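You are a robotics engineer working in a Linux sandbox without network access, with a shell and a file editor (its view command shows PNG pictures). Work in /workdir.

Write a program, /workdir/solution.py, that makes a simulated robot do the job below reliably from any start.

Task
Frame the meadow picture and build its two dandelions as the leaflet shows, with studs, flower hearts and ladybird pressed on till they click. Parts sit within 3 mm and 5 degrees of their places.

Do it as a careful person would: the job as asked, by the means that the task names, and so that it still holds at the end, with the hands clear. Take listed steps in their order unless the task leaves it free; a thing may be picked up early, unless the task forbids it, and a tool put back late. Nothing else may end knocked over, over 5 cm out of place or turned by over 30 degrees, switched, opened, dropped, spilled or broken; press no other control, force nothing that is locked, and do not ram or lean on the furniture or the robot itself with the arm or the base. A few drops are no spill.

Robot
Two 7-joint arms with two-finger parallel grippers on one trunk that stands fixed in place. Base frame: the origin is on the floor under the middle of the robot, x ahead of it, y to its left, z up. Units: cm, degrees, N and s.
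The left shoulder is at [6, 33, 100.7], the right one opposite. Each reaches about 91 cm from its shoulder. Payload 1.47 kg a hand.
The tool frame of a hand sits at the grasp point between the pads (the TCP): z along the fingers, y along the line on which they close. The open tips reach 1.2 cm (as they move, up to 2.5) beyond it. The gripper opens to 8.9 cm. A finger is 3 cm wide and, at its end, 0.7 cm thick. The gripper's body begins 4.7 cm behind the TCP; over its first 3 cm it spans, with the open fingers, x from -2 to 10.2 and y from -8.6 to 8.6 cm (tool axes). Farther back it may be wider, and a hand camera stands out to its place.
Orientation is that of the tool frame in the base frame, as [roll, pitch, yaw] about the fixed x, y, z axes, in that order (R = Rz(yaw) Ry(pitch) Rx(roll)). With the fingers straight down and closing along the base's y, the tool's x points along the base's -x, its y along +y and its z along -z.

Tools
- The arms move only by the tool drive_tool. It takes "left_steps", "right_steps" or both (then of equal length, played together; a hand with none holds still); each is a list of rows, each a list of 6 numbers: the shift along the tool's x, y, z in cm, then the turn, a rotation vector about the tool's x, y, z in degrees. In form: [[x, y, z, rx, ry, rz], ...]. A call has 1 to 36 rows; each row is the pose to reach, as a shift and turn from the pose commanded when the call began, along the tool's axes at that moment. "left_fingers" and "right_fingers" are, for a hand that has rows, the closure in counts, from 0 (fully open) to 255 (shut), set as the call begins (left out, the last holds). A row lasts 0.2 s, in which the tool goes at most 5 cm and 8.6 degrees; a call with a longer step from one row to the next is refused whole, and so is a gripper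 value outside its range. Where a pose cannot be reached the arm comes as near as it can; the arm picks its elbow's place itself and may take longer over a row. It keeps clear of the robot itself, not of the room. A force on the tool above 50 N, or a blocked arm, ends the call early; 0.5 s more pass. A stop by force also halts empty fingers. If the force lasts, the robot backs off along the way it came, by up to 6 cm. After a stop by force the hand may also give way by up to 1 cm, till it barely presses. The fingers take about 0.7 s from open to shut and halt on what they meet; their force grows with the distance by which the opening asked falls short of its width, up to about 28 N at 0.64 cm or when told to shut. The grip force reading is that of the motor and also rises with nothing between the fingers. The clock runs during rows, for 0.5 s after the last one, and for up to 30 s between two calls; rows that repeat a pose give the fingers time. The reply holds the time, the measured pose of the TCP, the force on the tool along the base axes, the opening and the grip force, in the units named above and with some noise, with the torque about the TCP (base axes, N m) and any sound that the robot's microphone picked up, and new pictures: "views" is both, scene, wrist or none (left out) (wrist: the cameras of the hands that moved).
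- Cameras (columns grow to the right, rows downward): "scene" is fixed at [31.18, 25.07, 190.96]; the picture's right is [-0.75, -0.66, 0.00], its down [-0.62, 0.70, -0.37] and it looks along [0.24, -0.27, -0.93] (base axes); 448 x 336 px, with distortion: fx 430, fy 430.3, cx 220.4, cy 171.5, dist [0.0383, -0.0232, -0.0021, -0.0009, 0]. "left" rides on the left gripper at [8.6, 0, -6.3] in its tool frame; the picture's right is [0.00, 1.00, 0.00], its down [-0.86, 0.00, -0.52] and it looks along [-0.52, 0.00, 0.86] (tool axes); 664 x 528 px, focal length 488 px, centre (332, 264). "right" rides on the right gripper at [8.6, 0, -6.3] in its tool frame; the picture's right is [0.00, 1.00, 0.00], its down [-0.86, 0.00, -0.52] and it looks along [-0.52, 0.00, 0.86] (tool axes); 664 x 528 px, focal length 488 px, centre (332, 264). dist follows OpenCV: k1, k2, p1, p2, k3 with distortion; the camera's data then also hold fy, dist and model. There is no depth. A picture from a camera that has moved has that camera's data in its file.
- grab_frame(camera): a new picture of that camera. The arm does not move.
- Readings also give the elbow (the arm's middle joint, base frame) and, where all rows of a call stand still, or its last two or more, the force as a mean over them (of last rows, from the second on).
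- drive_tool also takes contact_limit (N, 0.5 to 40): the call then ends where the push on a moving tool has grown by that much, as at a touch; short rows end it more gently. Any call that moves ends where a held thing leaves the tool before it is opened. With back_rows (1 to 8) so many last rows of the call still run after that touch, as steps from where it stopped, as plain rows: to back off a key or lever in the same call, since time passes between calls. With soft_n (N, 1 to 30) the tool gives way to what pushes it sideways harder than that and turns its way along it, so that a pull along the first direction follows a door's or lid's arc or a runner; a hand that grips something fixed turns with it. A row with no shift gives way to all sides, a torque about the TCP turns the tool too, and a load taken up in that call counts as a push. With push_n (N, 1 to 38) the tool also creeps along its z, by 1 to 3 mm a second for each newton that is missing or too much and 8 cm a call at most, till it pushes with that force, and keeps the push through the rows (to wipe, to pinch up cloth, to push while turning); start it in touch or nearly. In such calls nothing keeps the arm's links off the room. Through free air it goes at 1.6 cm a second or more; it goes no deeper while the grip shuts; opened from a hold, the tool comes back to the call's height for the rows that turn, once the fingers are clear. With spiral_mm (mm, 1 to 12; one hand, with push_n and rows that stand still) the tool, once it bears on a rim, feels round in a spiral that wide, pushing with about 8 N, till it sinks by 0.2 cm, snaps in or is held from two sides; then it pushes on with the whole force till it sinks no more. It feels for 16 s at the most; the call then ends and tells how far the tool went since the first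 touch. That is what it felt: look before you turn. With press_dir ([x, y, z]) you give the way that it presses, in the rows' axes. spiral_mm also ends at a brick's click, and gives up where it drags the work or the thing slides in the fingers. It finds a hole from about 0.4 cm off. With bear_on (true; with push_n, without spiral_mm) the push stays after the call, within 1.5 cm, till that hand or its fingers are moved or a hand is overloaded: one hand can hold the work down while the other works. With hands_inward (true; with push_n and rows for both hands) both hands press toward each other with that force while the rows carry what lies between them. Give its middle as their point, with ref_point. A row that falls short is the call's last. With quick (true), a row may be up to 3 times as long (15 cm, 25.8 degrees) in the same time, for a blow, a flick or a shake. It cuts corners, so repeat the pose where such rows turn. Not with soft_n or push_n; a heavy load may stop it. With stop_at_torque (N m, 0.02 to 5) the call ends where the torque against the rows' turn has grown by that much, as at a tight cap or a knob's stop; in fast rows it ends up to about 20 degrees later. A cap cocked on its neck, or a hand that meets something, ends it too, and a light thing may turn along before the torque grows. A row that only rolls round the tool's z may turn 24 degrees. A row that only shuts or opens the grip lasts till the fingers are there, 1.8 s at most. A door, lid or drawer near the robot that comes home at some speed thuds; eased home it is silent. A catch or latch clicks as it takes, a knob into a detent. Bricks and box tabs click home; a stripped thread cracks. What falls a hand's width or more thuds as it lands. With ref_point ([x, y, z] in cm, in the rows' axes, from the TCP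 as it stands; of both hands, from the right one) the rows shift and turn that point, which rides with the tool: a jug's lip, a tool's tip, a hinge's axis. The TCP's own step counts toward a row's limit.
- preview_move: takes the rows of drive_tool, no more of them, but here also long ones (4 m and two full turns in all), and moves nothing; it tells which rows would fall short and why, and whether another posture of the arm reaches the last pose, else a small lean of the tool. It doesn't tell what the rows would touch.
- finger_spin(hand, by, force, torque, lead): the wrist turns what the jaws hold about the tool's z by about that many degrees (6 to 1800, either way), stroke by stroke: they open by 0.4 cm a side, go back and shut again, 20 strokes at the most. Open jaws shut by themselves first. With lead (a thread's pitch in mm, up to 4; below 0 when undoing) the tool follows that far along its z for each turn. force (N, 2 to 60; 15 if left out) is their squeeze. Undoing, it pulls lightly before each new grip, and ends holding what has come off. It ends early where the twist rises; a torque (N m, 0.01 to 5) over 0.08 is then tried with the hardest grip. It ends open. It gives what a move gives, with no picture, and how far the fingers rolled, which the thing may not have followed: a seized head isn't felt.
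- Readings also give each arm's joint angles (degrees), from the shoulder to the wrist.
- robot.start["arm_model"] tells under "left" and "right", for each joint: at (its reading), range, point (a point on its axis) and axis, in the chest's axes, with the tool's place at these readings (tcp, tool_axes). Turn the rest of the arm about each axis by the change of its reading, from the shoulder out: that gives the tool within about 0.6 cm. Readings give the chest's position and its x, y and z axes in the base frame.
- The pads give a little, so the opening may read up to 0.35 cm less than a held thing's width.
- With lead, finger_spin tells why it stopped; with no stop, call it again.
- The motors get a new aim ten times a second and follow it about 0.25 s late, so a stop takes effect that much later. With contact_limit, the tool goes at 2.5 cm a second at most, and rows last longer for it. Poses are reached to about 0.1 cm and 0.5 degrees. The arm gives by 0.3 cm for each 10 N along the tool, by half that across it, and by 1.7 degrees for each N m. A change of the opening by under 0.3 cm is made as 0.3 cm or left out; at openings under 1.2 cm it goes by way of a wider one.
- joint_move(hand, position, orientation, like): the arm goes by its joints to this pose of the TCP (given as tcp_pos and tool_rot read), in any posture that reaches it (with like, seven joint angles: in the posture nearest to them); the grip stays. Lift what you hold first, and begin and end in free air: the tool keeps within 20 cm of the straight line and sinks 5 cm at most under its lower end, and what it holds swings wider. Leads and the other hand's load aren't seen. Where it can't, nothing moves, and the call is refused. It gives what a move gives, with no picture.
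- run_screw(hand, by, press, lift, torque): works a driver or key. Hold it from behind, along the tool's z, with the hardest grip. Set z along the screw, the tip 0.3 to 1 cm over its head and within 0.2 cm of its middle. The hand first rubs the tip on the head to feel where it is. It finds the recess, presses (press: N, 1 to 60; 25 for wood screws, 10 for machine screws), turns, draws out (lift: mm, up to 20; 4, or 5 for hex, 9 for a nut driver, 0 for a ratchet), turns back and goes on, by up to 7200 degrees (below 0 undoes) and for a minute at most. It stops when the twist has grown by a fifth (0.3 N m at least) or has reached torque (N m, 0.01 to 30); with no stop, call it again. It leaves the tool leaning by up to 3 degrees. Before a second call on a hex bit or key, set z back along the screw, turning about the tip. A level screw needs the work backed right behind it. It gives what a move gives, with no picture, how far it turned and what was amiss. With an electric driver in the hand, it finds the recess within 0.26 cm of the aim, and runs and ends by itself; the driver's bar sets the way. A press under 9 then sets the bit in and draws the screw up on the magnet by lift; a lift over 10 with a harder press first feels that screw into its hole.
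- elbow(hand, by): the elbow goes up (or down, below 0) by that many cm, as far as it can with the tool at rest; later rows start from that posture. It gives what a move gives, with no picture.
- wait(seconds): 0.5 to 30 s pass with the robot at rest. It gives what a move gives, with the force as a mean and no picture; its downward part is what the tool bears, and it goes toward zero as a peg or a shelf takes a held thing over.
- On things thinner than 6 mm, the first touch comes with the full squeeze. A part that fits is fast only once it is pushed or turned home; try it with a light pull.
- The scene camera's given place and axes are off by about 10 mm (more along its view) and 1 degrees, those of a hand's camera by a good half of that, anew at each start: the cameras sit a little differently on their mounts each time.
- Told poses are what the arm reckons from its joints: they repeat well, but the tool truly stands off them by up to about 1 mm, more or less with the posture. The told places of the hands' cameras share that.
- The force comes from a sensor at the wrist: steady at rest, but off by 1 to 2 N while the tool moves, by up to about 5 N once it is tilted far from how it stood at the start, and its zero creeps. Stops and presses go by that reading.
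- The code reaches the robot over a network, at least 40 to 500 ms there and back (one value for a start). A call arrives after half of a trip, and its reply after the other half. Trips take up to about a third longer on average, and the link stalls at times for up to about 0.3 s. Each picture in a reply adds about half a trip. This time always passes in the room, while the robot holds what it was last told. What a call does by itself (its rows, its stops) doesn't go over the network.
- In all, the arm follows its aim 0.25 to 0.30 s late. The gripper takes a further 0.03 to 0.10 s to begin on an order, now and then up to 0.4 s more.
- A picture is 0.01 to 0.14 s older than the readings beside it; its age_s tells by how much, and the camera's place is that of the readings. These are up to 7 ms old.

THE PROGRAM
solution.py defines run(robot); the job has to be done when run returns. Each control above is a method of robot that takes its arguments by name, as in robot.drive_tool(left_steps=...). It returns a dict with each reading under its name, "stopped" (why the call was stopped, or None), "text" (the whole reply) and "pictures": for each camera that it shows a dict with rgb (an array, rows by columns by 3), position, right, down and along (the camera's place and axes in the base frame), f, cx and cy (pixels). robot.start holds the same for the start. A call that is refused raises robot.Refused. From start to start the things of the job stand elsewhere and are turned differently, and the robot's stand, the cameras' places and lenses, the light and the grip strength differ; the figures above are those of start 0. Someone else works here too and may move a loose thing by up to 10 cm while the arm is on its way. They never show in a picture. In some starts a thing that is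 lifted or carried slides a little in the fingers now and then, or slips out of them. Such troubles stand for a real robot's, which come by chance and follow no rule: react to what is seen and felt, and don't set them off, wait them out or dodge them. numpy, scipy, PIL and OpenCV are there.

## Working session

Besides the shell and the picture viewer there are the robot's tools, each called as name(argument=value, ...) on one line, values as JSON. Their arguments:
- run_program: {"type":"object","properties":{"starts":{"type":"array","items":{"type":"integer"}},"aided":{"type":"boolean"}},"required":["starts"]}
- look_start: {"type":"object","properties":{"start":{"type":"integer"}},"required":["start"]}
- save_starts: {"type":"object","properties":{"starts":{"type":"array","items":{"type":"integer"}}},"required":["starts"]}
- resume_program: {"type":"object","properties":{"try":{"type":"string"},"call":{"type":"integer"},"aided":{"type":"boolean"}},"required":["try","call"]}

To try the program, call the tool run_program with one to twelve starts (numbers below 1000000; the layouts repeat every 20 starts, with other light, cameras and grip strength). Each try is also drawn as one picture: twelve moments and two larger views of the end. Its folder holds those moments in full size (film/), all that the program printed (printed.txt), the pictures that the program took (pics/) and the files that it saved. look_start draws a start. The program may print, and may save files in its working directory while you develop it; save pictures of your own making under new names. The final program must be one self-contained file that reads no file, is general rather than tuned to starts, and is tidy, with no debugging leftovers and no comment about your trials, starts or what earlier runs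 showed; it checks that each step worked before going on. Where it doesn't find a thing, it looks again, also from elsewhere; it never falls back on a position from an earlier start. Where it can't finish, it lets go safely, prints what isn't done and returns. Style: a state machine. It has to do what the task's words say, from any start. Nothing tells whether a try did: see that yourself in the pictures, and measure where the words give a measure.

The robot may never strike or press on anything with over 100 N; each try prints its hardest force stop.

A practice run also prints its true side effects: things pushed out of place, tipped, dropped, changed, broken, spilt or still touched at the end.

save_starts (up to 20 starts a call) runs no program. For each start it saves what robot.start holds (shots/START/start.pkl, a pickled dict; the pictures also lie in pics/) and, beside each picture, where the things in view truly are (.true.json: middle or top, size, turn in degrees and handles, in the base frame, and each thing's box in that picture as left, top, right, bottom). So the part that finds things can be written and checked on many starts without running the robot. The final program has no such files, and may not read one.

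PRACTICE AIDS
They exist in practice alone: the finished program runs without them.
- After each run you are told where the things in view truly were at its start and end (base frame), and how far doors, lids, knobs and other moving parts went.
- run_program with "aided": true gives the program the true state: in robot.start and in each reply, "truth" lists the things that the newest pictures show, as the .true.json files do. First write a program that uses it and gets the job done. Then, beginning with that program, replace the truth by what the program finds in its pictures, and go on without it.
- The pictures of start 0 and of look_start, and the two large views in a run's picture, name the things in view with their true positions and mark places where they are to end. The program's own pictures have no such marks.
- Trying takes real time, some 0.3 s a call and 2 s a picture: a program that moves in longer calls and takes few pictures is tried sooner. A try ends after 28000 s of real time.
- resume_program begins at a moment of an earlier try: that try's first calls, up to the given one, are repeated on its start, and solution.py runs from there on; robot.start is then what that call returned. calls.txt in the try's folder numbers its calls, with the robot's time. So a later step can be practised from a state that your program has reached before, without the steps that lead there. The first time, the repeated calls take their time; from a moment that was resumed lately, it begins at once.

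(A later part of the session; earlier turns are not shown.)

```bash
cd /workdir && cat src/e_scene.py src/e_z_fallen.py
```

```text
# ---------------------------------------------------------------- the scene

@dataclass(eq=False)
class Part:
    kind: Kind
    pose: np.ndarray
    votes: Counter = field(default_factory=Counter)    # how well each kind has fitted it so far
    fallen: bool = False                               # it does not stand upright on the table

    @property
    def tilt(self):
        return norm(lean_of(self.pose))

    @property
    def span(self):
        """Its width between the fingers."""
        return self.kind.height if self.kind.is_rail and 45 < self.tilt < 135 else self.kind.width

    def cover(self, grow=0.03):
        return self.kind.shape.cover(self.pose, grow)

    def footprint(self, margin=0.0):
        return FINE.stamp(apply(self.pose, self.kind.shape.points), margin)

    def distance(self, place):
        """How far a place lies outside the part, seen from above."""
        x, y, _ = apply(inv(self.pose), np.r_[place[:2], at(self.pose)[2]])
        straight = (self.kind.length - self.kind.width) / 2
        return np.hypot(max(abs(x) - straight, 0), y) - self.kind.width / 2

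    def gap(self, board):
        """About how far the part lies from the board."""
        points = apply(inv(board) @ self.pose, self.kind.skin)
        return (np.abs(points) - BOARD.points.max(0))[:, :2].max(1).min()

    def overlaps(self, other):
        return min(self.distance(at(other.pose)) - other.kind.width / 2,
                   other.distance(at(self.pose)) - self.kind.width / 2) < -0.6

    def coloured(self, view, points, cover):
        """How much these points of the part's frame have its colour in the picture."""
        return view.share(self.kind.likeness, apply(self.pose, points), cover)

    def striped(self, view, cover):
        """Whether a rail shows the gilt strip of its upper side."""
        half, top = self.kind.length / 2 - 3.5, self.kind.height
        lines = [apply(self.pose, lattice([(-half, half), (y, y), (top, top)], 0.5))
                 for y in (-0.65, -0.1, 0, 0.1, 0.65)]
        light = [view.share(lambda tints: tints[..., 2], line, cover) for line in lines]
        return max(light[1:4]) - max(light[0], light[4]) > 0.17

    def sized(self, view, cover):
        """How well the part's outline parts the bare table from the rest."""
        kind, half = self.kind, self.kind.length / 2
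        if kind.is_rail:
            beyond = [lattice([(x, x), (-0.8, 0.8), (0, 0)], 0.4) for x in (half + 0.5, -half - 0.5)]
            return float(not any(self.coloured(view, end, cover + self.cover()) > 0.3 for end in beyond))
        around = view.share(is_bare, apply(self.pose, circle(half + 0.3, 0)), cover + self.cover(0.2))
        return around - view.share(is_bare, apply(self.pose, circle(half - 0.35, 0.5)), cover)

    def measure(self, view, cover):
        """The part as it is fitted to the picture, or None if edges, size or colour don't agree."""
        kind = self.kind
        free = freedoms([X / 2, Y / 2], [2 * Z]) if kind.is_rail else freedoms([X / 4, Y / 4])
        pose, support = fit(view, kind.shape, self.pose, free, cover)
        part = Part(kind, ladybird_facing(view, pose) if kind is LADYBIRD else pose)
        size, colour = part.sized(view, cover), part.coloured(view, kind.skin, cover)
        part.votes[kind] = support * size * (2 if kind.is_rail else colour)
        part.support = (support, size, colour)
        shaped = support * size > (0.72 if kind.is_rail else 0.55)
        return part if shaped and colour > (0.02 if self.votes else 0.15) else None


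def spot_round_parts(view, z, cover):
    """Patches of each round kind's colour and size."""
    pixels, seen = FINE.from_above(view, z + 0.75, cover)
    tints = sample(view.tints, pixels)
    for kind in (k for k in KINDS if not k.is_rail):
        like, radius = kind.likeness(tints), kind.width / 2
        around = FINE.disc(radius + 1.1) & ~FINE.disc(radius + 0.45, radius + 1.1)
        score = np.nan_to_num(mean_under(like, seen, FINE.disc(0.85 * radius), 0.95)
                              - mean_under(like, seen, around, 0.75))
        peaks = (score > 0.25) & (score == FINE.morph(score, cv2.MORPH_DILATE, 1.2))
        for cell in np.argwhere(peaks):
            yield Part(kind, flat(np.r_[FINE.place(cell), z]))


def spot_rails(view, z, cover):
    """Strips of the rails' colour that end where a rail would."""
    pixels, seen = COARSE.from_above(view, z + 1.6, cover)
    like = np.where(seen, LONG_RAIL.likeness(sample(view.tints, pixels)) > 0.2, np.nan)
    middles = COARSE.xy[COARSE.morph(like == 1, cv2.MORPH_OPEN, 0.5)]
    middles = middles[::len(middles) // 2500 + 1]
    turns = [flat((0, 0, 0), yaw) for yaw in range(0, 180, 3)]

    def mean_at(x, y):
        probes = lattice([x, y, (0, 0)], 2)
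        return np.transpose([COARSE.read(like, middles[:, None] + apply(turn, probes)[:, :2]).mean(1)
                             for turn in turns])

    for kind in (LONG_RAIL, SHORT_RAIL):
        half = kind.length / 2
        ends = [mean_at((x, x), (-0.5, 0.5)) for x in (half + 1.6, -half - 1.6)]
        sides = [mean_at((-5, 5), (y, y)) for y in (2.6, -2.6)]
        tips = [mean_at((x, 0.8 * x), (-0.7, 0.7)) for x in (half - 1, 1 - half)]
        body = mean_at((3 - half, half - 3), (-0.7, 0.7))
        score = np.nan_to_num((body + np.minimum(*tips)) / 2 - np.maximum(*ends)
                              - np.nan_to_num(np.fmin(*sides)))
        while score.size and score.max() > 0.7:
            best = np.argwhere(score >= score.max() - 0.02)
            near = best[norm(middles[best[:, 0]] - middles[best[0, 0]], axis=1) < 3]
            middle = middles[near[:, 0]].mean(0)
            yield Part(kind, shifted(turns[near[len(near) // 2, 1]], np.r_[middle, z]))
            score[norm(middles - middle, axis=1) < 2.5] = 0


class Scene:
    """What is known of the table: the board, the parts and the room around them."""

    def __init__(self, board):
        self.board = self.home = board
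        self.loose, self.mounted = [], []
        self.ground = np.zeros(FINE.shape, bool)

    @property
    def table(self):
        return at(self.board)[2]

    @property
    def assembly(self):
        return sum((step.shape for step in self.mounted), BOARD)

    def on_table(self, pose):
        return flat(np.r_[at(pose)[:2], self.table], yaw_of(pose))

    def footprint(self, margin=0.0, slide=(0, 0, 0)):
        """The cells under the board, and those that it passes over in a slide."""
        points = apply(self.board, BOARD.points)
        return FINE.stamp(np.vstack([points, points + slide]), margin)

    def cover(self, grow=0.1):
        return self.assembly.cover(self.board, grow)

    def things(self, without=None):
        return self.cover() + [piece for part in self.loose if part is not without for piece in part.cover()]

    def table_colour(self, view):
        pixels, seen = FINE.from_above(view, self.table, self.cover())
        return np.median(sample(view.smooth, pixels)[seen & self.footprint(3)], axis=0)

    def bare_table(self, view):
        """The cells that the view shows bare and that hang together with the known table."""
        pixels, seen = FINE.from_above(view, self.table, self.cover())
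        near = norm(FINE.xy - at(view.pose)[:2], axis=2) < 1.5 * (at(view.pose)[2] - self.table)
        cells = FINE.morph(seen & near & is_bare(sample(view.tints, pixels)), cv2.MORPH_OPEN, 0.5)
        labels = cv2.connectedComponents(cells.astype(np.uint8))[1]
        return cells & np.isin(labels, labels[cells & (self.ground | self.footprint(1.5))])

    def observe(self, view):
        """Brings the map of the table and of the loose parts up to date; gives the parts seen."""
        cells, cover = self.bare_table(view), self.cover()
        self.ground |= cells | self.footprint(1)
        known = [part for part in self.loose if cells[part.footprint()].mean() < 0.4]
        taken = self.footprint(1.5) | np.any([part.footprint(0.5) for part in known], axis=0)

        def amid_table(guess):
            around = guess.footprint(1.9) & ~guess.footprint(0.4)
            return cells[around].sum() > max(0.45 * (around & ~taken).sum(), 0.2 * around.sum())

        def measured(guesses):
            parts = (guess.measure(view, cover + [c for p in known if not p.overlaps(guess) for c in p.cover()])
                     for guess in guesses)
            return [part for part in parts if part]

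        found = measured(filter(amid_table, [*spot_rails(view, self.table, cover),
                                             *spot_round_parts(view, self.table, cover)]))
        found += measured(p for p in self.loose if not any(p.kind is q.kind and p.overlaps(q) for q in found)
                          and view.shows(apply(p.pose, p.kind.skin), cover).sum() > (6 if p.kind.is_rail else 30))
        rivals = [[other.votes for other in found + known if other.overlaps(part)] for part in found]
        for part, votes in zip(found, [sum(votes, Counter()) for votes in rivals]):
            part.votes = votes
        self.loose = []
        for part in sorted(found + known, key=lambda p: -p.votes[p.kind]):
            if not any(part.overlaps(other) for other in self.loose):
                self.loose.append(part)
        return [part for part in found if part in self.loose]

    def locate_board(self, view, cover=()):
        """Fits the board to a picture, in the end without its parts, which have play."""
        free = freedoms([X * 0.3, Y * 0.3, Z * 0.06], [Z])
        board, support = fit(view, self.assembly, self.board, free, list(cover))
        if support < 0.4:
            raise BoardMoved("the board is not where it was")
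        parts = sum((step.shape for step in self.mounted), Shape()).cover(board, 0.1)
        fine, s2 = refine([view], BOARD, board, freedoms([X * 0.05, Y * 0.05], [Z * 0.25]), [*cover, *parts], (3, 2, 2))
        log("board", support, at(board) - at(self.board), yaw_of(board) - yaw_of(self.board), "bare", s2, at(fine) - at(board), yaw_of(fine) - yaw_of(board))
        self.board = self.on_table(fine)
        return fine

    def locate_seat(self, view, step, cover):
        """The seat's pose, in the end by its own pegs."""
        board = self.locate_board(view, cover)
        rest = sum((done.shape for done in self.mounted), Shape(BOARD.solids[:2])).cover(board, 0.02)
        fine, support = fit(view, step.pegs, board, freedoms([X * 0.06, Y * 0.06]), cover + rest, (3, 2, 2))
        log("pegs", support, at(fine) - at(board))
        if support < 0.6:
            raise BoardMoved("the peg is not where it was")
        return fine @ step.seat

    def shows_mounted(self, view, step):
        """Whether the picture shows the step's part on its seat."""
        kind = step.kind
        with suppress(BoardMoved):
            self.locate_board(view, step.shape.cover(self.board, 0.3))
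        seat, cover = self.board @ step.seat, self.cover(0.03)
        free = freedoms([X * 0.06, Y * 0.06], [Z * 0.2]) if kind.is_rail else freedoms(np.eye(3) * 0.1)
        pose, support = refine([view], kind.shape, seat, free, cover, (5, 3, 2) if kind.clicks else (3, 2, 2))
        part = Part(kind, pose)
        log("check", str(step), support, norm(at(pose) - at(seat)), part.coloured(view, kind.skin, cover))
        debug(view, [(kind.shape, pose), (self.assembly, self.board)], kind.shape.cover(pose))
        if kind.is_rail:
            return support > 0.6 and part.striped(view, cover)
        if not kind.clicks:
            return support > 0.7 or part.coloured(view, kind.skin, cover) > 0.2
        turn = yaw_of(inv(seat) @ ladybird_facing(view, pose)) if kind is LADYBIRD else 0
        return support > 0.5 and norm(at(pose) - at(seat)) < 0.45 and abs(turn) < 3.5

    def missing(self):
        """The kinds of which fewer parts are known than are still needed."""
        needed = [step.kind for step in LEAFLET if step not in self.mounted]
        return [k for k in KINDS if needed.count(k) > sum(p.kind is k for p in self.loose)]

    def level_ground(self):
        """The cells of the table with nothing on them but the board and the parts."""
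        return (FINE.morph(self.ground, cv2.MORPH_CLOSE, 0.4)
                | np.any([part.footprint(1.2) for part in self.loose], axis=0))

    def heights(self, without=None):
        """The level of the table, and on it those of the board and the parts."""
        heights = np.full(FINE.shape, self.table)
        for solid, pose, _ in self.things(without):
            points = apply(pose, solid.points)
            heights = np.maximum(heights, FINE.stamp(points) * points[:, 2].max())
        return heights

    def terrain(self):
        """How high the rest may be: low clutter, and the leaning leaflet and the walls."""
        ground = self.level_ground()
        table = FINE.morph(ground, cv2.MORPH_CLOSE, 4)
        x, y = FINE.xy[table].T
        reached = np.arange(FINE.shape[0])[:, None] >= np.median(table.argmax(0)[table.any(0)]) + 4 * FINE.per_cm
        behind = np.maximum.accumulate(reached & ~table, axis=0)
        leaning = np.minimum(np.cumsum(behind, axis=0) / FINE.per_cm * np.tan(np.radians(62)), 26)
        walls = ((FINE.xy[..., 0] > x.max()) | (FINE.xy[..., 1] > max(y.max(), 50))
                 | (FINE.xy[..., 1] < min(y.min(), -50)))
        return self.table + 2.0 * (reached & ~ground), self.table + np.where(walls, 200, leaning)


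class Relief:
    """The heights of all things over the table's plane, widened by three margins."""

    def __init__(self, scene, without=None):
        low, tall = scene.terrain()
        heights = np.maximum(low, scene.heights(without))
        self.levels = np.dstack([np.maximum(FINE.morph(heights, cv2.MORPH_DILATE, near),
                                            FINE.morph(tall, cv2.MORPH_DILATE, far))
                                 for near, far in ((0.25, 0.5), (0.6, 1.5), (1.2, 3))])

    def room(self, points):
        """By how many of the margins the points stay clear of everything."""
        return int((points[:, 2:] > FINE.read(self.levels, points)).all(0).sum())


# ---------------------------------------------------------------- fallen parts

UNKNOWN = 0.25    # the evidence where a picture can't tell


def evidence(view, kind, cover, distance):
    """How much each pixel speaks for the part, beyond its surroundings and the known things."""
    tints = view.tints.copy()
    tints[..., 2] = (tints[..., 2] + kind.tint[2]) / 2
    like = kind.likeness(tints).astype(np.float32) ** 0.3
    shown = like - 0.7 * cv2.blur(like, (round(2.6 * kind.width * view.focal / distance),) * 2)
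    for piece in cover:
        mask = view.mask([piece], 2)
        usual = np.median(like[mask]) if mask.any() else 0
        shown[mask] = shown[mask] * (1 - usual) + UNKNOWN * usual
    shown[view.mask(view.fingers(), 6)] = UNKNOWN
    return cv2.copyMakeBorder(shown, 1, 1, 1, 1, cv2.BORDER_CONSTANT, value=UNKNOWN)


def spot_fallen(views, kind, scene, around, radius):
    """The part at rest near a place, as it best fills patches of its colour in all views; or None."""
    shown = [evidence(view, kind, scene.things(), norm(at(view.pose) - around)) for view in views]
    heights, table = scene.heights(), FINE.morph(scene.level_ground(), cv2.MORPH_CLOSE, 2)
    chance = np.random.default_rng(0)
    points = chance.permutation(kind.shape.filling(min(0.7, kind.width / 6)))[:90] - kind.middle
    places = chance.choice(FINE.xy[table & (norm(FINE.xy - around[:2], axis=2) < radius)], 20000)
    middles = np.c_[places, FINE.read(heights, places) + chance.uniform(0.4, 1.8, len(places))]
    turns = Rotation.from_rotvec(np.outer(chance.uniform(0, np.pi, len(places)), Z))
    for spread in (1, 1, 0.8, 0.6, 0.4, 0.3, 0.2, 0.1, 0.05, 0):
        filled = middles[:, None] + points @ turns.inv().as_matrix()
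        above = filled[..., 2] - FINE.read(heights, filled) - 0.2
        scores = np.mean([sample(image, view.project(filled) + 1).mean(1)
                          for view, image in zip(views, shown)], axis=0)
        scores -= 2 * np.clip(-above, 0, 0.5).mean(1) + 0.1 * np.clip(above.min(1), 0, 3)
        best = np.tile(np.argsort(-scores)[:40], 60)
        noise = spread * chance.normal(size=(2, len(best), 3)) * (np.arange(len(best)) >= 40)[:, None]
        middles = middles[best] + noise[0] * (0.8 if kind.is_rail else 0.5)
        turns = turns[best] * Rotation.from_rotvec(noise[1] * ((0.6, 0.08, 0.1) if kind.is_rail else 0.6))
    pose = frame(middles[0], turns[0].as_rotvec(degrees=True)) @ frame(-kind.middle)
    log("fallen", scores.max(), middles[0], norm(lean_of(pose)))
    return Part(kind, pose, fallen=True) if scores.max() > UNKNOWN + 0.05 else None


def ribs(view, part, cover):
    """How strongly the face of a ring that the camera sees is ribbed."""
    kind, eye = part.kind, apply(inv(part.pose), at(view.pose))
    points = apply(part.pose, circle(0.3 * kind.width, 0.8 * (eye[2] > 0), corners=180))
    shade = np.log(sample(view.smooth, view.project(points[None]))[0].sum(1) + 24)
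    ripple = np.abs(shade - gaussian_filter1d(shade, 3, mode="wrap"))
    seen = view.shows(points, cover)
    return np.median(ripple[seen]) if seen.mean() > 0.5 else np.nan


def ring_as_it_lies(views, part, cover):
    """The fallen ring's pose with its ribbed face where the pictures show it; its underside is smooth."""
    rays = np.array([at(view.pose) - at(part.pose) for view in views])
    sights = rays @ part.pose[:3, 2] / norm(rays, axis=1)
    best = max(sights, key=abs)
    ribbed = [ribs(view, part, cover) for view, sight in zip(views, sights) if sight / best > 0.7]
    log("ribs", np.array(ribbed) * 100)
    if (np.fmax.reduce(ribbed) < 0.008) == (best < 0):
        return part.pose
    return part.pose @ frame(part.kind.middle, X * 180) @ frame(-part.kind.middle)


def solid_as_it_lies(views, part, cover, heights):
    """Of the ways in which a rail or a cap can lie, the one whose edges the pictures show best."""
    kind, middle, length = part.kind, apply(part.pose, part.kind.middle), part.pose[:3, 0]
    if kind.is_rail:
        level = flat(middle, bearing(length)) @ frame(turn=Y * -np.degrees(np.arcsin(length[2])))
        guesses = [level @ frame(turn=X * roll) for roll in range(0, 360, 90)]
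        spins = np.diag([4, 1.5, 1.5]) @ level[:3, :3].T
    else:
        guesses = [flat(middle - Z * 0.2, yaw) @ frame(turn=X * tilt) for tilt in range(0, 181, 45)
                   for yaw in range(0, 360, 40 if tilt % 180 else 360)]
        spins = 12 * np.eye(3)
    shape = Shape(kind.shape.solids, kind.shape.marks).moved(frame(-kind.middle))
    free, fits = freedoms(0.3 * np.eye(3), spins), []
    for guess in guesses:
        pose, support = refine(views, shape, guess, free, cover, (9, 6, 4, 3, 2))
        shown = sum(len(view.contour(shape, pose, cover)[0]) for view in views)
        points = apply(pose, shape.points)
        gap = max(0, (points[:, 2] - FINE.read(heights, points)).min())
        fits.append(((support - 0.5 - 0.4 * gap) * shown, support, pose))
    log("way", sorted([(round(s), u, round(norm(lean_of(p)))) for s, u, p in fits])[::-1][:4])
    _, support, pose = max(fits, key=lambda result: result[0])
    return pose @ frame(-kind.middle) if support > 0.55 else None


def measure_fallen(views, rough, scene):
    """The part as it lies, from close pictures; None if they don't show it."""
    kind, cover = rough.kind, scene.things()
    part = spot_fallen(views, kind, scene, apply(rough.pose, kind.middle), 3)
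    if part is None:
        return None
    if kind.shape.solids:
        pose = solid_as_it_lies(views, part, cover, scene.heights())
    else:
        pose = ring_as_it_lies(views, part, cover)
    if pose is None:
        return None
    if norm(lean_of(pose)) < (5 if kind.is_rail else 14) and at(pose)[2] < scene.table + 0.6:
        return Part(kind, scene.on_table(pose), Counter({kind: 1}))
    return Part(kind, pose, fallen=True)
```

```bash
cd /workdir && cat src/f_plan.py
```

```text
# ---------------------------------------------------------------- planning

CARRY_LEVEL, STAND_OFF, RELEASE = 6.8, 6.5, 0.8
PITCHES = (0, -7, 7, -14, 14, -22, -30, -38, -45, -52)
STEEPEST_MOUNT = 14


@dataclass
class Plan:
    """How a hand takes a part, and the spot to put it on; None if it goes to its seat."""
    hand: Hand
    part: Part
    pick: np.ndarray     # the tool's pose
    grip: np.ndarray     # the part's pose in the tool's frame
    opening: float
    cost: float
    spot: np.ndarray = None
    put: np.ndarray = None    # the tool's pose at the seat
    tries: int = 0
    presses: int = 0
    retaken: bool = False


@cache
def pitched(pitch):
    """The hand's turn with its camera's side lowered by the pitch."""
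    return tool_pose((0, 0, 0), 0, -pitch * Y)


@cache
def grip_of(kind, pitch, along):
    """The pose in the tool's frame of a level part that the pitched fingers hold low down."""
    side = 1 if pitch >= 0 else -1
    inset = min(1.5, 0.35 / np.tan(np.radians(2 * abs(pitch) + 0.1)))
    tool = pitched(pitch)
    low_corner = apply(tool, (1.5 * side, 0, tip_reach(kind.width)))
    return inv(shifted(tool, (along - side * inset, 0, 0.75 if kind.is_rail else 0.17) - low_corner))


def grasps(part, to_mount):
    """Cost, tool pose, grip and opening of each way to take a part."""
    kind = part.kind
    pitches = [pitch for pitch in PITCHES if abs(pitch) <= STEEPEST_MOUNT or not to_mount]
    if kind.is_rail:
        hole = kind.length / 2 - 1.3
        alongs = [6.5 - hole, 5 - hole, 3.5 - hole] + ([] if to_mount else [0, 3, 6])
        rolls = [0] if to_mount else [0, -6, 6, -13, 13, -20, 20]
        grips = [(0.07 * abs(pitch) + 0.14 * abs(roll) + 0.1 * abs(along) + 3 * rise,
                  grip_of(kind, pitch, along) @ frame(Z * 0.9, X * roll)
                  @ frame(-Z * (0.9 + rise + 0.02 * abs(roll))))
                 for pitch, along, roll, rise in product(pitches, alongs, rolls, (0, 0.4))]
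    else:
        grips = [(0.07 * abs(pitch), grip_of(kind, pitch, 0)) for pitch in pitches]
        grips += [(1.3, grip_of(kind, 0, along)) for along in (-0.9, 0.9)]
    for turn in range(0, 360, 180 if kind.is_rail else 15):
        spin = flat((0, 0, 0), turn)
        askew = abs(wrap(turn, 180)) * (kind is LADYBIRD)
        for (cost, grip), slack in product(grips, (1.6, 0.7)):
            if askew <= 30 or not to_mount:
                yield (cost + 0.02 * askew + 1.5 * (1.6 - slack), part.pose @ spin @ inv(grip),
                       grip @ inv(spin) if kind is LADYBIRD else grip, kind.width + slack)


def rail_rescues(part, to_mount):
    """The same for a fallen rail. It is passed to the other hand, or else set down as it lies."""
    kind = part.kind
    lying = max((part.pose @ frame(kind.middle, X * roll) @ frame(-kind.middle)
                 for roll in range(0, 360, 90)), key=lambda pose: pose[2, 2])
    for cost, tool, grip, opening in grasps(Part(kind, lying), to_mount):
        grip = inv(tool) @ part.pose if to_mount else grip @ frame(Z * (part.span - kind.width) / 2)
        yield cost, tool, grip, opening + part.span - kind.width


def round_rescues(part, _):
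    """The same for a fallen round part, with a grip that sets it down turned toward upright."""
    kind, axis = part.kind, part.pose[:3, 2]
    pinch, tip = apply(part.pose, Z * (0.5 if kind.clicks else 0.35)), tip_reach(kind.width)
    tips = lattice(((-1.5, 1.5), (0, 0), (tip, tip)), 3)
    for turn, pitch, along, depth in product(range(0, 360, 15), (-45, -30, -14, 0, 14, 22, 30),
                                             (-0.9, -0.45, 0, 0.45, 0.9), (0.1, 0.25, 0.5)):
        tool = flat(pinch, bearing(axis) + turn) @ pitched(pitch) @ frame((along, 0, depth - tip))
        if 0.3 < abs(tool[:3, 1] @ axis) < (0.9 if kind.clicks else 2):
            continue
        for put in map(pitched, (14, 0, -14, -30, -45, -58, -70)):
            held = put @ inv(tool) @ part.pose
            low, tilt = apply(held, kind.shape.points)[:, 2].min(), np.degrees(np.arccos(held[2, 2].clip(-1, 1)))
            drop = max(0, low - apply(put, tips)[:, 2].min() + 0.1)
            rest = flat(np.r_[apply(held, kind.middle)[:2], low - drop])
            cost = 0.06 * tilt if tilt < max(35, min(95, part.tilt - 30)) else 15
            cost += 2.5 * drop + 2 * (0.5 - depth) + 1 + put[2, 2]
            yield cost, tool, inv(put) @ rest, kind.width + 1.3


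def stand_off(kind, pick):
    """The pose from which the camera sees the part before the fingers go round it."""
    return pick @ frame((3 if kind.is_rail else 0, 0, -STAND_OFF))


class Planner:
    """Finds ways to take, carry and set down parts in the scene as it is now."""

    def __init__(self, scene, hands, working, failures):
        self.scene, self.hands, self.working = scene, hands, working
        self.failures = failures    # hand and wind of the grips that led to trouble
        self.relief = cache(lambda without=None: Relief(scene, without))

    def raised(self, pose, points):
        """The pose, lifted until all the points are above the board's pegs."""
        low = apply(pose, points)[:, 2].min()
        return shifted(pose, Z * max(0, self.scene.table + CARRY_LEVEL - low))

    def hover(self, hand, kind, put, grip):
        """The pose above and beside a seat from which both the held part and the peg are seen."""
        aside = (put @ grip)[:3, 1] if kind.is_rail else -put[:3, 0] * (1, 1, 0)
        if kind.is_rail:
            aside = aside * np.sign(aside @ (hand.shoulder - at(put)))
        pose = shifted(put, aside * (2.8 if kind.is_rail else kind.width / 2))
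        return self.raised(pose, at(grip)[None])

    def picks(self, part, hand, to_mount):
        """The ways in which the hand can take the part, cheapest first."""
        plans, relief = [], self.relief(part)
        ways = grasps if not part.fallen else rail_rescues if part.kind.is_rail else round_rescues
        for cost, tool, grip, opening in sorted(ways(part, to_mount), key=lambda way: way[0]):
            while plans and plans[0].cost <= cost:
                yield plans.pop(0)
            if not hand.leans_well(tool):
                continue
            back = stand_off(part.kind, tool)
            if all(hand.spare(pose) > 0 for pose in (tool, back, self.raised(tool, hand_points(0)))):
                room = min(relief.room(hand.body(pose, opening))
                           for pose in (tool, back, tool @ frame(-2 * Z)))
                cost += (3 - room) ** 2 * 0.3 + 0.2 * (hand is not self.working)
                cost += 0.001 * abs(hand.wind(tool) - 180)
                cost += 0.7 * sum(hand is other and abs(hand.wind(tool) - wind) < 25
                                  for other, wind in self.failures)
                if room:
                    insort(plans, Plan(hand, part, tool, grip, opening, cost), key=lambda p: p.cost)
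        yield from plans

    def best_picks(self, parts, to_mount):
        """Each hand's cheapest way to take each of the parts, cheapest first."""
        plans = (next(self.picks(part, hand, to_mount), None) for part in parts for hand in self.hands)
        return sorted(filter(None, plans), key=lambda plan: plan.cost)

    def put(self, plan, target):
        """The cost and the tool pose of the best way to set the part down there, or None."""
        hand, kind, ways = plan.hand, plan.part.kind, []
        for pose in kind.alike(target):
            tool = pose @ inv(plan.grip)
            poses = (shifted(tool, Z * 0.3), self.hover(hand, kind, tool, plan.grip))
            spare = min(hand.spare(pose) for pose in poses)
            if spare > 0 and hand.leans_well(tool):
                room = min(self.relief(plan.part).room(hand.body(pose, kind.width + RELEASE))
                           for pose in poses)
                cost = (3 - room) ** 2 * 0.3 + 0.001 * abs(hand.wind(tool) - hand.wind(plan.pick))
                ways += [(cost + 0.1 * max(0, 2 - spare), tool)] if room else []
        return min(ways, key=lambda way: way[0], default=None)

    def direct(self, parts, seat):
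        """The best plan that takes one of the parts straight to the seat, or None."""
        best, puts = None, {}
        for part, hand in product(parts, self.hands):
            for plan in self.picks(part, hand, True):
                plan.cost += 0.12 * norm(at(part.pose) - at(seat))
                if best and plan.cost >= best.cost:
                    break
                key = (plan.hand, plan.grip.round(3).tobytes())
                if key not in puts:
                    puts[key] = self.put(plan, seat)
                if puts[key]:
                    plan.cost += puts[key][0]
                    best = plan if not best or plan.cost < best.cost else best
        return best

    def spots(self, part, reserved=False):
        """Poses of the part on free table, nearest first."""
        scene, kind = self.scene, part.kind
        taken = ~scene.level_ground() | scene.footprint(1) | reserved
        taken |= np.any([p.footprint() for p in scene.loose if p is not part], axis=0)
        found = []
        for yaw in range(0, 180, 30) if kind.is_rail else [yaw_of(part.pose)]:
            half = (kind.length / 2 + 1.8, kind.width / 2 + 2.2 + 2 * part.fallen)
            kernel = FINE.oblong(half, yaw, 16) if kind.is_rail else FINE.disc(half[1])
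            free = cv2.filter2D(taken.astype(np.float32), -1, kernel.astype(np.float32)) < 0.5
            places = FINE.xy[::8, ::8][free[::8, ::8]]
            found += [flat(np.r_[xy, scene.table], yaw) for xy in places]
        return sorted(found, key=lambda pose: norm(at(pose) - at(part.pose)))

    def relay(self, parts, seat=None, reserved=False):
        """A plan that moves one of the parts to a spot from which it gets to the seat, or None."""
        for plan in self.best_picks(parts, False):
            kind = plan.part.kind
            for margin in (1.5, -3):
                takers = [h for h in self.hands if seat is None or reach(h, kind, seat) > margin]
                spots = (spot for spot in self.spots(plan.part, reserved)
                         if any(reach(h, kind, spot) > margin for h in takers)
                         and self.put(plan, spot))
                for plan.spot in islice(spots, 0, 24, 3):
                    if seat is None or self.direct([Part(kind, plan.spot)], seat):
                        return plan
        return None

    def rescue(self, part):
        """A plan that turns a fallen part up or brings it onto the free table, or None."""
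        plans = self.best_picks([part], True) if part.kind.is_rail and part.tilt > 45 else []
        return plans[0] if plans else self.relay([part])

    def slide(self, steps, stuck=()):
        """The shift of the board that best brings the seats in reach, and the parts in its way."""
        scene, level, options = self.scene, self.scene.level_ground(), []
        prints = [(p, p.footprint(2.4 if p.kind is LONG_RAIL else 0.6)) for p in scene.loose]
        here = scene.footprint(0.6)
        takers = {}
        for step in steps:
            near = {h: max((reach(h, p.kind, p.pose) for p in scene.loose if p.kind is step.kind),
                           default=0) for h in self.hands}
            takers[step] = [h for h in self.hands if near[h] >= min(-5, max(near.values()))]
        for shift in product(np.arange(4.5, -22, -1.5), (0, -3, 3, -6, 6), [0]):
            swept = scene.footprint(0.6, shift) & ~here
            if not level[swept].all():
                continue
            blockers = [part for part, cells in prints if cells[swept].any()]
            cost = 2.5 * len(blockers) + 0.8 * any(shift) + 0.02 * norm(shift)
            board = shifted(scene.board, shift)
            cost += sum(np.interp(part.gap(board), (1.5, 3.5), (12 if part in stuck else 0.5, 0))
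                        for part in scene.loose if part not in blockers)
            for step in steps:
                seat = board @ step.seat
                spare = {hand: reach(hand, step.kind, seat) for hand in self.hands}
                cost += np.interp(max(spare[h] for h in takers[step]), (-5, -3, 0, 1.5), (1, 0.4, 0.3, 0))
                if step is steps[0]:
                    cost += 10 * max(0, 1.5 - max(spare.values()))
            options.append((cost, np.array(shift), blockers))
        return min(options, key=lambda option: option[0])[1:]

    def route(self, hand, goal, load=np.zeros((0, 3))):
        """Poses that lead the hand clear of everything to the goal, and how far it may swing at once."""
        points = np.vstack([hand_points(round(hand.width, 1)), load])
        first, last = self.raised(hand.aim, points), self.raised(goal, points)
        start, end = (self.raised(hand.upright(at(pose), hand.wind(pose)), points) if steep(pose) else pose
                      for pose in (first, last))

        def like(pose, place):
            return tool_pose(place, hand.outward(place) + hand.wind(pose), lean_of(pose @ FINGERS_DOWN))

        routes = [[], [like(end, at(start))], [like(start, at(end))]]
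        for z in (max(at(start)[2], at(end)[2]), self.scene.table + 30):
            hub = np.r_[at(self.scene.home)[:2] + (-18, 15 * hand.side), z]
            routes.append([like(start, hub), like(end, hub)])
        best = (0, None)
        for vias in routes:
            stops = [first] * steep(first) + [start, *vias, end] + [last] * steep(last)
            poses = [p for a, b in zip(stops, stops[1:]) for p in hand.between(a, b, 1.5, 8)]
            rooms = [self.relief().room(np.vstack([hand.body(p, hand.width), apply(p, load)]))
                     * (hand.spare(p) > -0.6) for p in poses]
            leaving = len(list(takewhile(lambda room: room == 0, rooms[:4])))
            room = min(rooms[leaving:-1], default=3) - 0.01 * sum(r < 2 for r in rooms)
            best = max(best, (room, stops), key=lambda way: way[0])
            if room >= 2:
                break
        if best[1] is None:
            raise Trouble("no clear way for the hand")
        return best[1], 4 * best[0] + 4


def reach(hand, kind, pose):
    """By how many cm the upright hand can reach a part's grip."""
    along = kind.length / 2 - 7.8 if kind.is_rail else 0
    return max(hand.spare(hand.upright(apply(pose, (x, 0, 2.5)))) for x in {along, -along})
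```

```bash
cd /workdir && sed -n 1,330p src/g_job.py
```

```text
# ---------------------------------------------------------------- the job

class State(Enum):
    FIND_BOARD = auto()
    CALIBRATE = auto()
    SEARCH = auto()
    CHOOSE = auto()
    SLIDE = auto()
    PICK = auto()
    RELAY = auto()
    HAND_OVER = auto()
    ALIGN = auto()
    INSERT = auto()
    CHECK = auto()
    RETAKE = auto()
    PRESS = auto()
    RESTORE = auto()
    RECOVER = auto()
    SET_ASIDE = auto()
    FIND_MOVED = auto()
    FIND_FALLEN = auto()
    REFIND_BOARD = auto()
    GIVE_UP = auto()
    DONE = auto()


MEETING = np.array([47, 0, 20])    # where the hands meet, above the table
PATIENCE = 70    # states that one step of the leaflet may take
SEARCHES = ((48, 330), (46, 250), (32, 150), (40, 30), (26, 90))    # distance, right hand's wind
BOARD_VIEWS = ((0, 0, 40, 330), (-7, 0, 36, 255), (-3, -7, 42, 180), (0, 7, 34, 90))


class Job:
    """The state machine. Each state is a method that returns the next state."""

    def __init__(self, robot):
        self.robot = robot
        self.hands = [Hand(robot, "right"), Hand(robot, "left")]
        self.hand = self.hands[0]
        self.scene = self.plan = self.seat = self.destination = self.trouble = None
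        self.holding = self.calibrated = self.unpressed = False
        self.effort = self.searches = self.slides = 0
        self.failures, self.faults = [], []

    def run(self):
        state = State.FIND_BOARD
        while state is not State.DONE:
            self.effort += 1
            try:
                state = self.give_up() if self.effort > PATIENCE else getattr(self, state.name.lower())()
            except (Trouble, ValueError, self.robot.Refused) as trouble:
                print(f"{state.name}: {trouble}")
                self.trouble, state = trouble, State.RECOVER

    @property
    def steps(self):
        return LEAFLET[len(self.scene.mounted):] if self.scene else LEAFLET

    def planner(self):
        return Planner(self.scene, self.hands, self.hand, self.failures)

    def next_step(self):
        self.effort = self.searches = self.slides = 0
        self.failures = []
        return State.CHOOSE

    # ---- moving about

    def use(self, hand):
        """Makes this the working hand; the other one goes out of its way."""
        if hand is not self.hand:
            self.travel(self.hand.parking)
            self.hand = hand
        if hand.table:
            self.scene.board = shifted(self.scene.board, Z * (hand.table - self.scene.table))

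    def travel(self, goal):
        hand, load = self.hand, np.zeros((0, 3))
        if self.holding:
            load = apply(self.plan.grip, self.plan.part.kind.shape.points)
        (start, *stops), stride = self.planner().route(hand, goal, load)
        if norm(at(start) - at(hand.aim)) > 0.5:
            hand.move(start)
        for stop in stops:
            hand.swing(stop, stride)
        if norm(at(goal) - at(stops[-1])) > 0.1:
            hand.move(goal)

    def look_at(self, target, distance, wind):
        """A picture of the target from a safe pose, or None if there is none."""
        hand, relief = self.hand, Relief(self.scene)
        for other in sorted(range(30, 331, 30), key=lambda w: abs(w - wind)):
            pose = hand.viewpoint(target, distance, other)
            if pose is not None and relief.room(hand.body(pose, hand.width)) == 3:
                self.travel(pose)
                return hand.look()
        return None

    def explore(self, distance, wind, around, enough=lambda: False):
        """Looks over the working hand's half of the table, outward from a place."""
        scene, hand = self.scene, self.hand
        offset = FINE.xy - at(scene.home)[:2]
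        todo = (hand.side * offset[..., 1] > -2) & (np.abs(offset) < (30, 52)).all(-1)
        hand.grip(FULL_OPENING)
        while not enough():
            table = FINE.morph(scene.level_ground(), cv2.MORPH_DILATE, 1.5)
            places = FINE.xy[FINE.morph(todo & table, cv2.MORPH_OPEN, 1.5)]
            if not len(places):
                return
            nearest = places[norm(places - around[:2], axis=1).argmin()]
            target = places[norm(places - nearest, axis=1) < 0.45 * distance].mean(0)
            todo &= np.minimum(norm(FINE.xy - target, axis=2), norm(FINE.xy - nearest, axis=2)) > 5
            view = self.look_at(np.r_[target, scene.table], distance, hand.mirrored(wind))
            if view:
                scene.observe(view)
                seen = FINE.morph(FINE.from_above(view, scene.table)[1], cv2.MORPH_ERODE, 3)
                todo &= ~seen | (norm(FINE.xy - at(view.pose)[:2], axis=2) > 0.95 * distance)

    def lift(self):
        self.hand.move(self.planner().raised(self.hand.aim, hand_points(0)))

    def let_go(self):
        self.hand.grip(self.hand.width + RELEASE)
        self.holding = False
        self.lift()

    # ---- getting to know the place

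    def find_board(self):
        """Looks for the board from one place after another."""
        self.scene = None
        for hand in sorted(self.hands, key=lambda h: h is not self.hand):
            hand.forget_camera()
            if at(hand.pose)[2] < 100:
                hand.move(shifted(hand.aim, Z * 6), opening=FULL_OPENING)
        hand = self.hand = self.hands[0]
        self.hands[1].swing(self.hands[1].parking)
        for x, y, wind in ((62, -5, 330), (62, 15, 300), (72, -15, 300), (52, 0, 240)):
            hand.swing(hand.viewpoint(np.array([x, y, 76]), 50, wind))
            board = spot_board(hand.look(), BOARD, np.arange(64, 85, 2.5), [])
            if board is not None:
                self.scene = Scene(board)
                return State.CALIBRATE
        print("The picture board was not found.")
        return State.GIVE_UP

    def touch_board(self, board, views):
        """How much higher the board is felt to be than seen; adds two close pictures of it."""
        hand = self.hand
        touch = tool_pose(apply(board, (-8.7, 7 * hand.side, SLAB_TOP + tip_reach(0))),
                          yaw_of(board) - 90 * hand.side)
        hand.swing(hand.first_in_reach(shifted(touch, (3, 0, 14)), shifted(touch, Z * 14)))
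        views.append(hand.look())
        hand.move(shifted(touch, Z * 6), opening=0)
        if not hand.feel(shifted(touch, Z * -2.2), 2, 0.15):
            raise Trouble("the fingers did not meet the board")
        rise = Z * (at(hand.pose)[2] - at(touch)[2])
        hand.move(shifted(touch, Z * 12))
        hand.grip(FULL_OPENING)
        places = (apply(board, (-6, 4 * hand.side, 16)), at(hand.aim))
        hand.swing(hand.first_in_reach(*(tool_pose(p, yaw_of(board) + 90 * hand.side) for p in places)))
        views.append(hand.look())
        return rise

    def calibrate(self):
        """Each hand finds how its camera sits, feels the table's level and maps its side."""
        scene = self.scene
        for hand in self.hands:
            self.use(hand)
            views = []
            for x, y, distance, wind in BOARD_VIEWS:
                target = at(scene.board) + (x, y * hand.side, 0)
                hand.swing(hand.viewpoint(target, distance, hand.mirrored(wind)))
                views.append(hand.look())
            board = fit_camera(hand, views, scene.board, False)
            rise = self.touch_board(board, views)
            hand.camera_error = inv(views[0].told) @ shifted(views[0].pose, rise)
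            scene.board = scene.home = fit_camera(hand, views, shifted(board, rise), True)
            hand.doubt, hand.table, hand.table_colour = 0, scene.table, scene.table_colour(views[0])
            for view in views[:len(BOARD_VIEWS)]:
                scene.observe(view)
            self.explore(*SEARCHES[0], at(scene.board))
        self.calibrated = True
        return State.SEARCH if scene.missing() else State.CHOOSE

    def search(self):
        """Looks again for missing parts, each time from elsewhere."""
        scene, around = self.scene, at(self.hand.pose)
        self.searches += 1
        for hand in sorted(self.hands, key=lambda h: h is not self.hand):
            if scene.missing():
                self.use(hand)
                self.explore(*SEARCHES[self.searches % len(SEARCHES)], around,
                             lambda: not scene.missing())
        return State.SEARCH if scene.missing() and self.searches < 3 else State.CHOOSE

    # ---- one part

    def choose(self):
        """Decides what comes next: a search, a slide of the board, a relay or a mounting."""
        scene, planner, steps = self.scene, self.planner(), self.steps
        if not steps:
            return State.RESTORE
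        for part in scene.loose:
            if part.fallen:
                self.plan = planner.rescue(part) or Plan(self.hand, part, self.hand.aim, None, 0, 0)
                return State.PICK if self.plan.opening else State.FIND_FALLEN
        if steps[0].kind in scene.missing() and self.searches < len(SEARCHES):
            return State.SEARCH
        parts = [part for part in scene.loose if part.kind is steps[0].kind]
        if not parts:
            print(f"No {steps[0].kind.name} was found.")
            return State.GIVE_UP
        seat, plan = scene.board @ steps[0].seat, None
        if scene.mounted and self.slides < 3:
            shift, blockers = planner.slide(steps)
            if blockers:
                plan = planner.relay(blockers, reserved=scene.footprint(2, shift))
            elif shift.any():
                self.destination = shifted(scene.board, shift)
                return State.SLIDE
        self.plan = plan or planner.direct(parts, seat) or planner.relay(parts, seat)
        if self.plan:
            return State.PICK
        print(f"No way was found to bring a {steps[0].kind.name} to its seat.")
        return State.SEARCH if self.searches < 2 else State.GIVE_UP

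    def pick(self):
        """Measures the part from close by and grips it."""
        scene, plan, old, kind = self.scene, self.plan, self.plan.part, self.plan.part.kind
        self.use(plan.hand)
        self.hand.clicked = False
        self.hand.grip(plan.opening)
        self.travel(stand_off(kind, plan.pick))
        if old.fallen:
            scene.loose.remove(old)
            self.hand.take(old, plan.pick)
            return self.picked()
        part = min((p for p in scene.observe(self.hand.look()) if p.kind is kind),
                   key=lambda p: norm(at(p.pose) - at(old.pose)), default=None)
        if part is None or not part.overlaps(old):
            scene.loose = [p for p in scene.loose if p is not old]
            raise Trouble(f"the {kind.name} is not where it was")
        turn = wrap(yaw_of(part.pose) - yaw_of(old.pose), kind.period) if kind.period else 0
        shift = at(part.pose) - at(old.pose)
        pick = twisted(plan.pick, np.r_[shift, Z * turn], at(old.pose))
        if (abs(turn) > 20 or norm(shift) > 1.5 or self.hand.spare(pick) < -0.5
                or not Relief(scene, part).room(self.hand.body(pick, plan.opening))):
            return State.CHOOSE
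        self.hand.take(part, pick)
        plan.part, plan.pick = part, pick
        if not self.measure_grip(self.hand.look()) and len(self.failures) < 3:
            raise Trouble(f"the {kind.name} does not lie between the fingers as it should")
        scene.ground |= part.footprint(0.4)
        scene.loose.remove(part)
        return self.picked()

    def picked(self):
        self.holding = True
        if self.plan.spot is not None:
            return State.RELAY
        return State.HAND_OVER if self.plan.part.fallen else State.ALIGN

    def measure_grip(self, view):
        """Fits the held part to the picture; tells whether it was found between the fingers."""
        if not self.hand.holds(self.plan.part):
            raise Trouble(f"the {self.plan.part.kind.name} is no longer held")
        pose = held_pose(view, self.plan.part.kind, self.plan.grip)
        if pose is not None:
            self.plan.grip = inv(view.tool) @ pose
        return pose is not None

    def relay(self):
        """Sets the held part down on the table."""
        plan, hand, planner = self.plan, self.hand, self.planner()
        way = planner.put(plan, plan.spot)
        if way is None:
            return State.SET_ASIDE
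        self.travel(planner.raised(way[1], at(plan.grip)[None]))
        if not plan.part.fallen:
            self.measure_grip(hand.look())
        put = flat(at(plan.spot), yaw_of(hand.pose @ plan.grip)) @ inv(plan.grip)
        hand.move(placed(put, at(hand.aim)))
        if not hand.feel(shifted(put, Z * -1), 2.5, 0.2):
            raise Trouble(f"the {plan.part.kind.name} did not meet the table")
        pose = hand.pose @ plan.grip
        plan.part.pose = self.scene.on_table(pose)
        self.scene.loose += [] if plan.part.fallen else [plan.part]
        self.let_go()
        return State.FIND_FALLEN if plan.part.fallen else State.CHOOSE

    def hand_over(self):
        """Passes a rail that is held the wrong way up to the other hand, which takes it from above."""
        giver, plan, kind = self.hand, self.plan, self.plan.part.kind
        taker = idle = next(hand for hand in self.hands if hand is not giver)
        rail = frame(MEETING + Z * self.scene.table, X * 90 * giver.side)
        give = min((pose @ inv(plan.grip) for pose in kind.alike(rail)), key=lambda pose: pose[2, 2])
        self.travel(giver.righted(give))
        giver.jump(give)
        self.measure_grip(giver.look())
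        grip, part = grip_of(kind, 0, -5.2), Part(kind, np.eye(4))
        take = max((pose @ inv(grip) for pose in kind.alike(giver.pose @ plan.grip)),
                   key=lambda pose: norm(at(pose) - at(give)))
        taker.grip(kind.width + 2.5)
        taker.jump(take @ frame(-12 * Z))
        try:
            taker.take(part, take)
            self.hand, self.plan, idle = taker, Plan(taker, part, take, grip, 0, 0), giver
        finally:
            idle.grip(idle.width + 2)
            idle.move(idle.aim @ frame(-12 * Z))
            idle.jump(idle.parking)
        taker.jump(taker.righted(take))
        return State.ALIGN

    def align(self):
        """Measures the held part and its peg in one picture."""
        scene, plan, hand, step = self.scene, self.plan, self.hand, self.steps[0]
        kind, planner = step.kind, self.planner()
        way = planner.put(plan, scene.board @ step.seat)
        if way is None or plan.tries > 3:
            return State.SET_ASIDE
        plan.tries, plan.put = plan.tries + 1, way[1]
        self.travel(planner.hover(hand, kind, plan.put, plan.grip))
        view = hand.look()
        if not self.measure_grip(view):
            raise Trouble(f"the {kind.name} does not sit in the fingers as it should")
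        held = view.tool @ plan.grip
```

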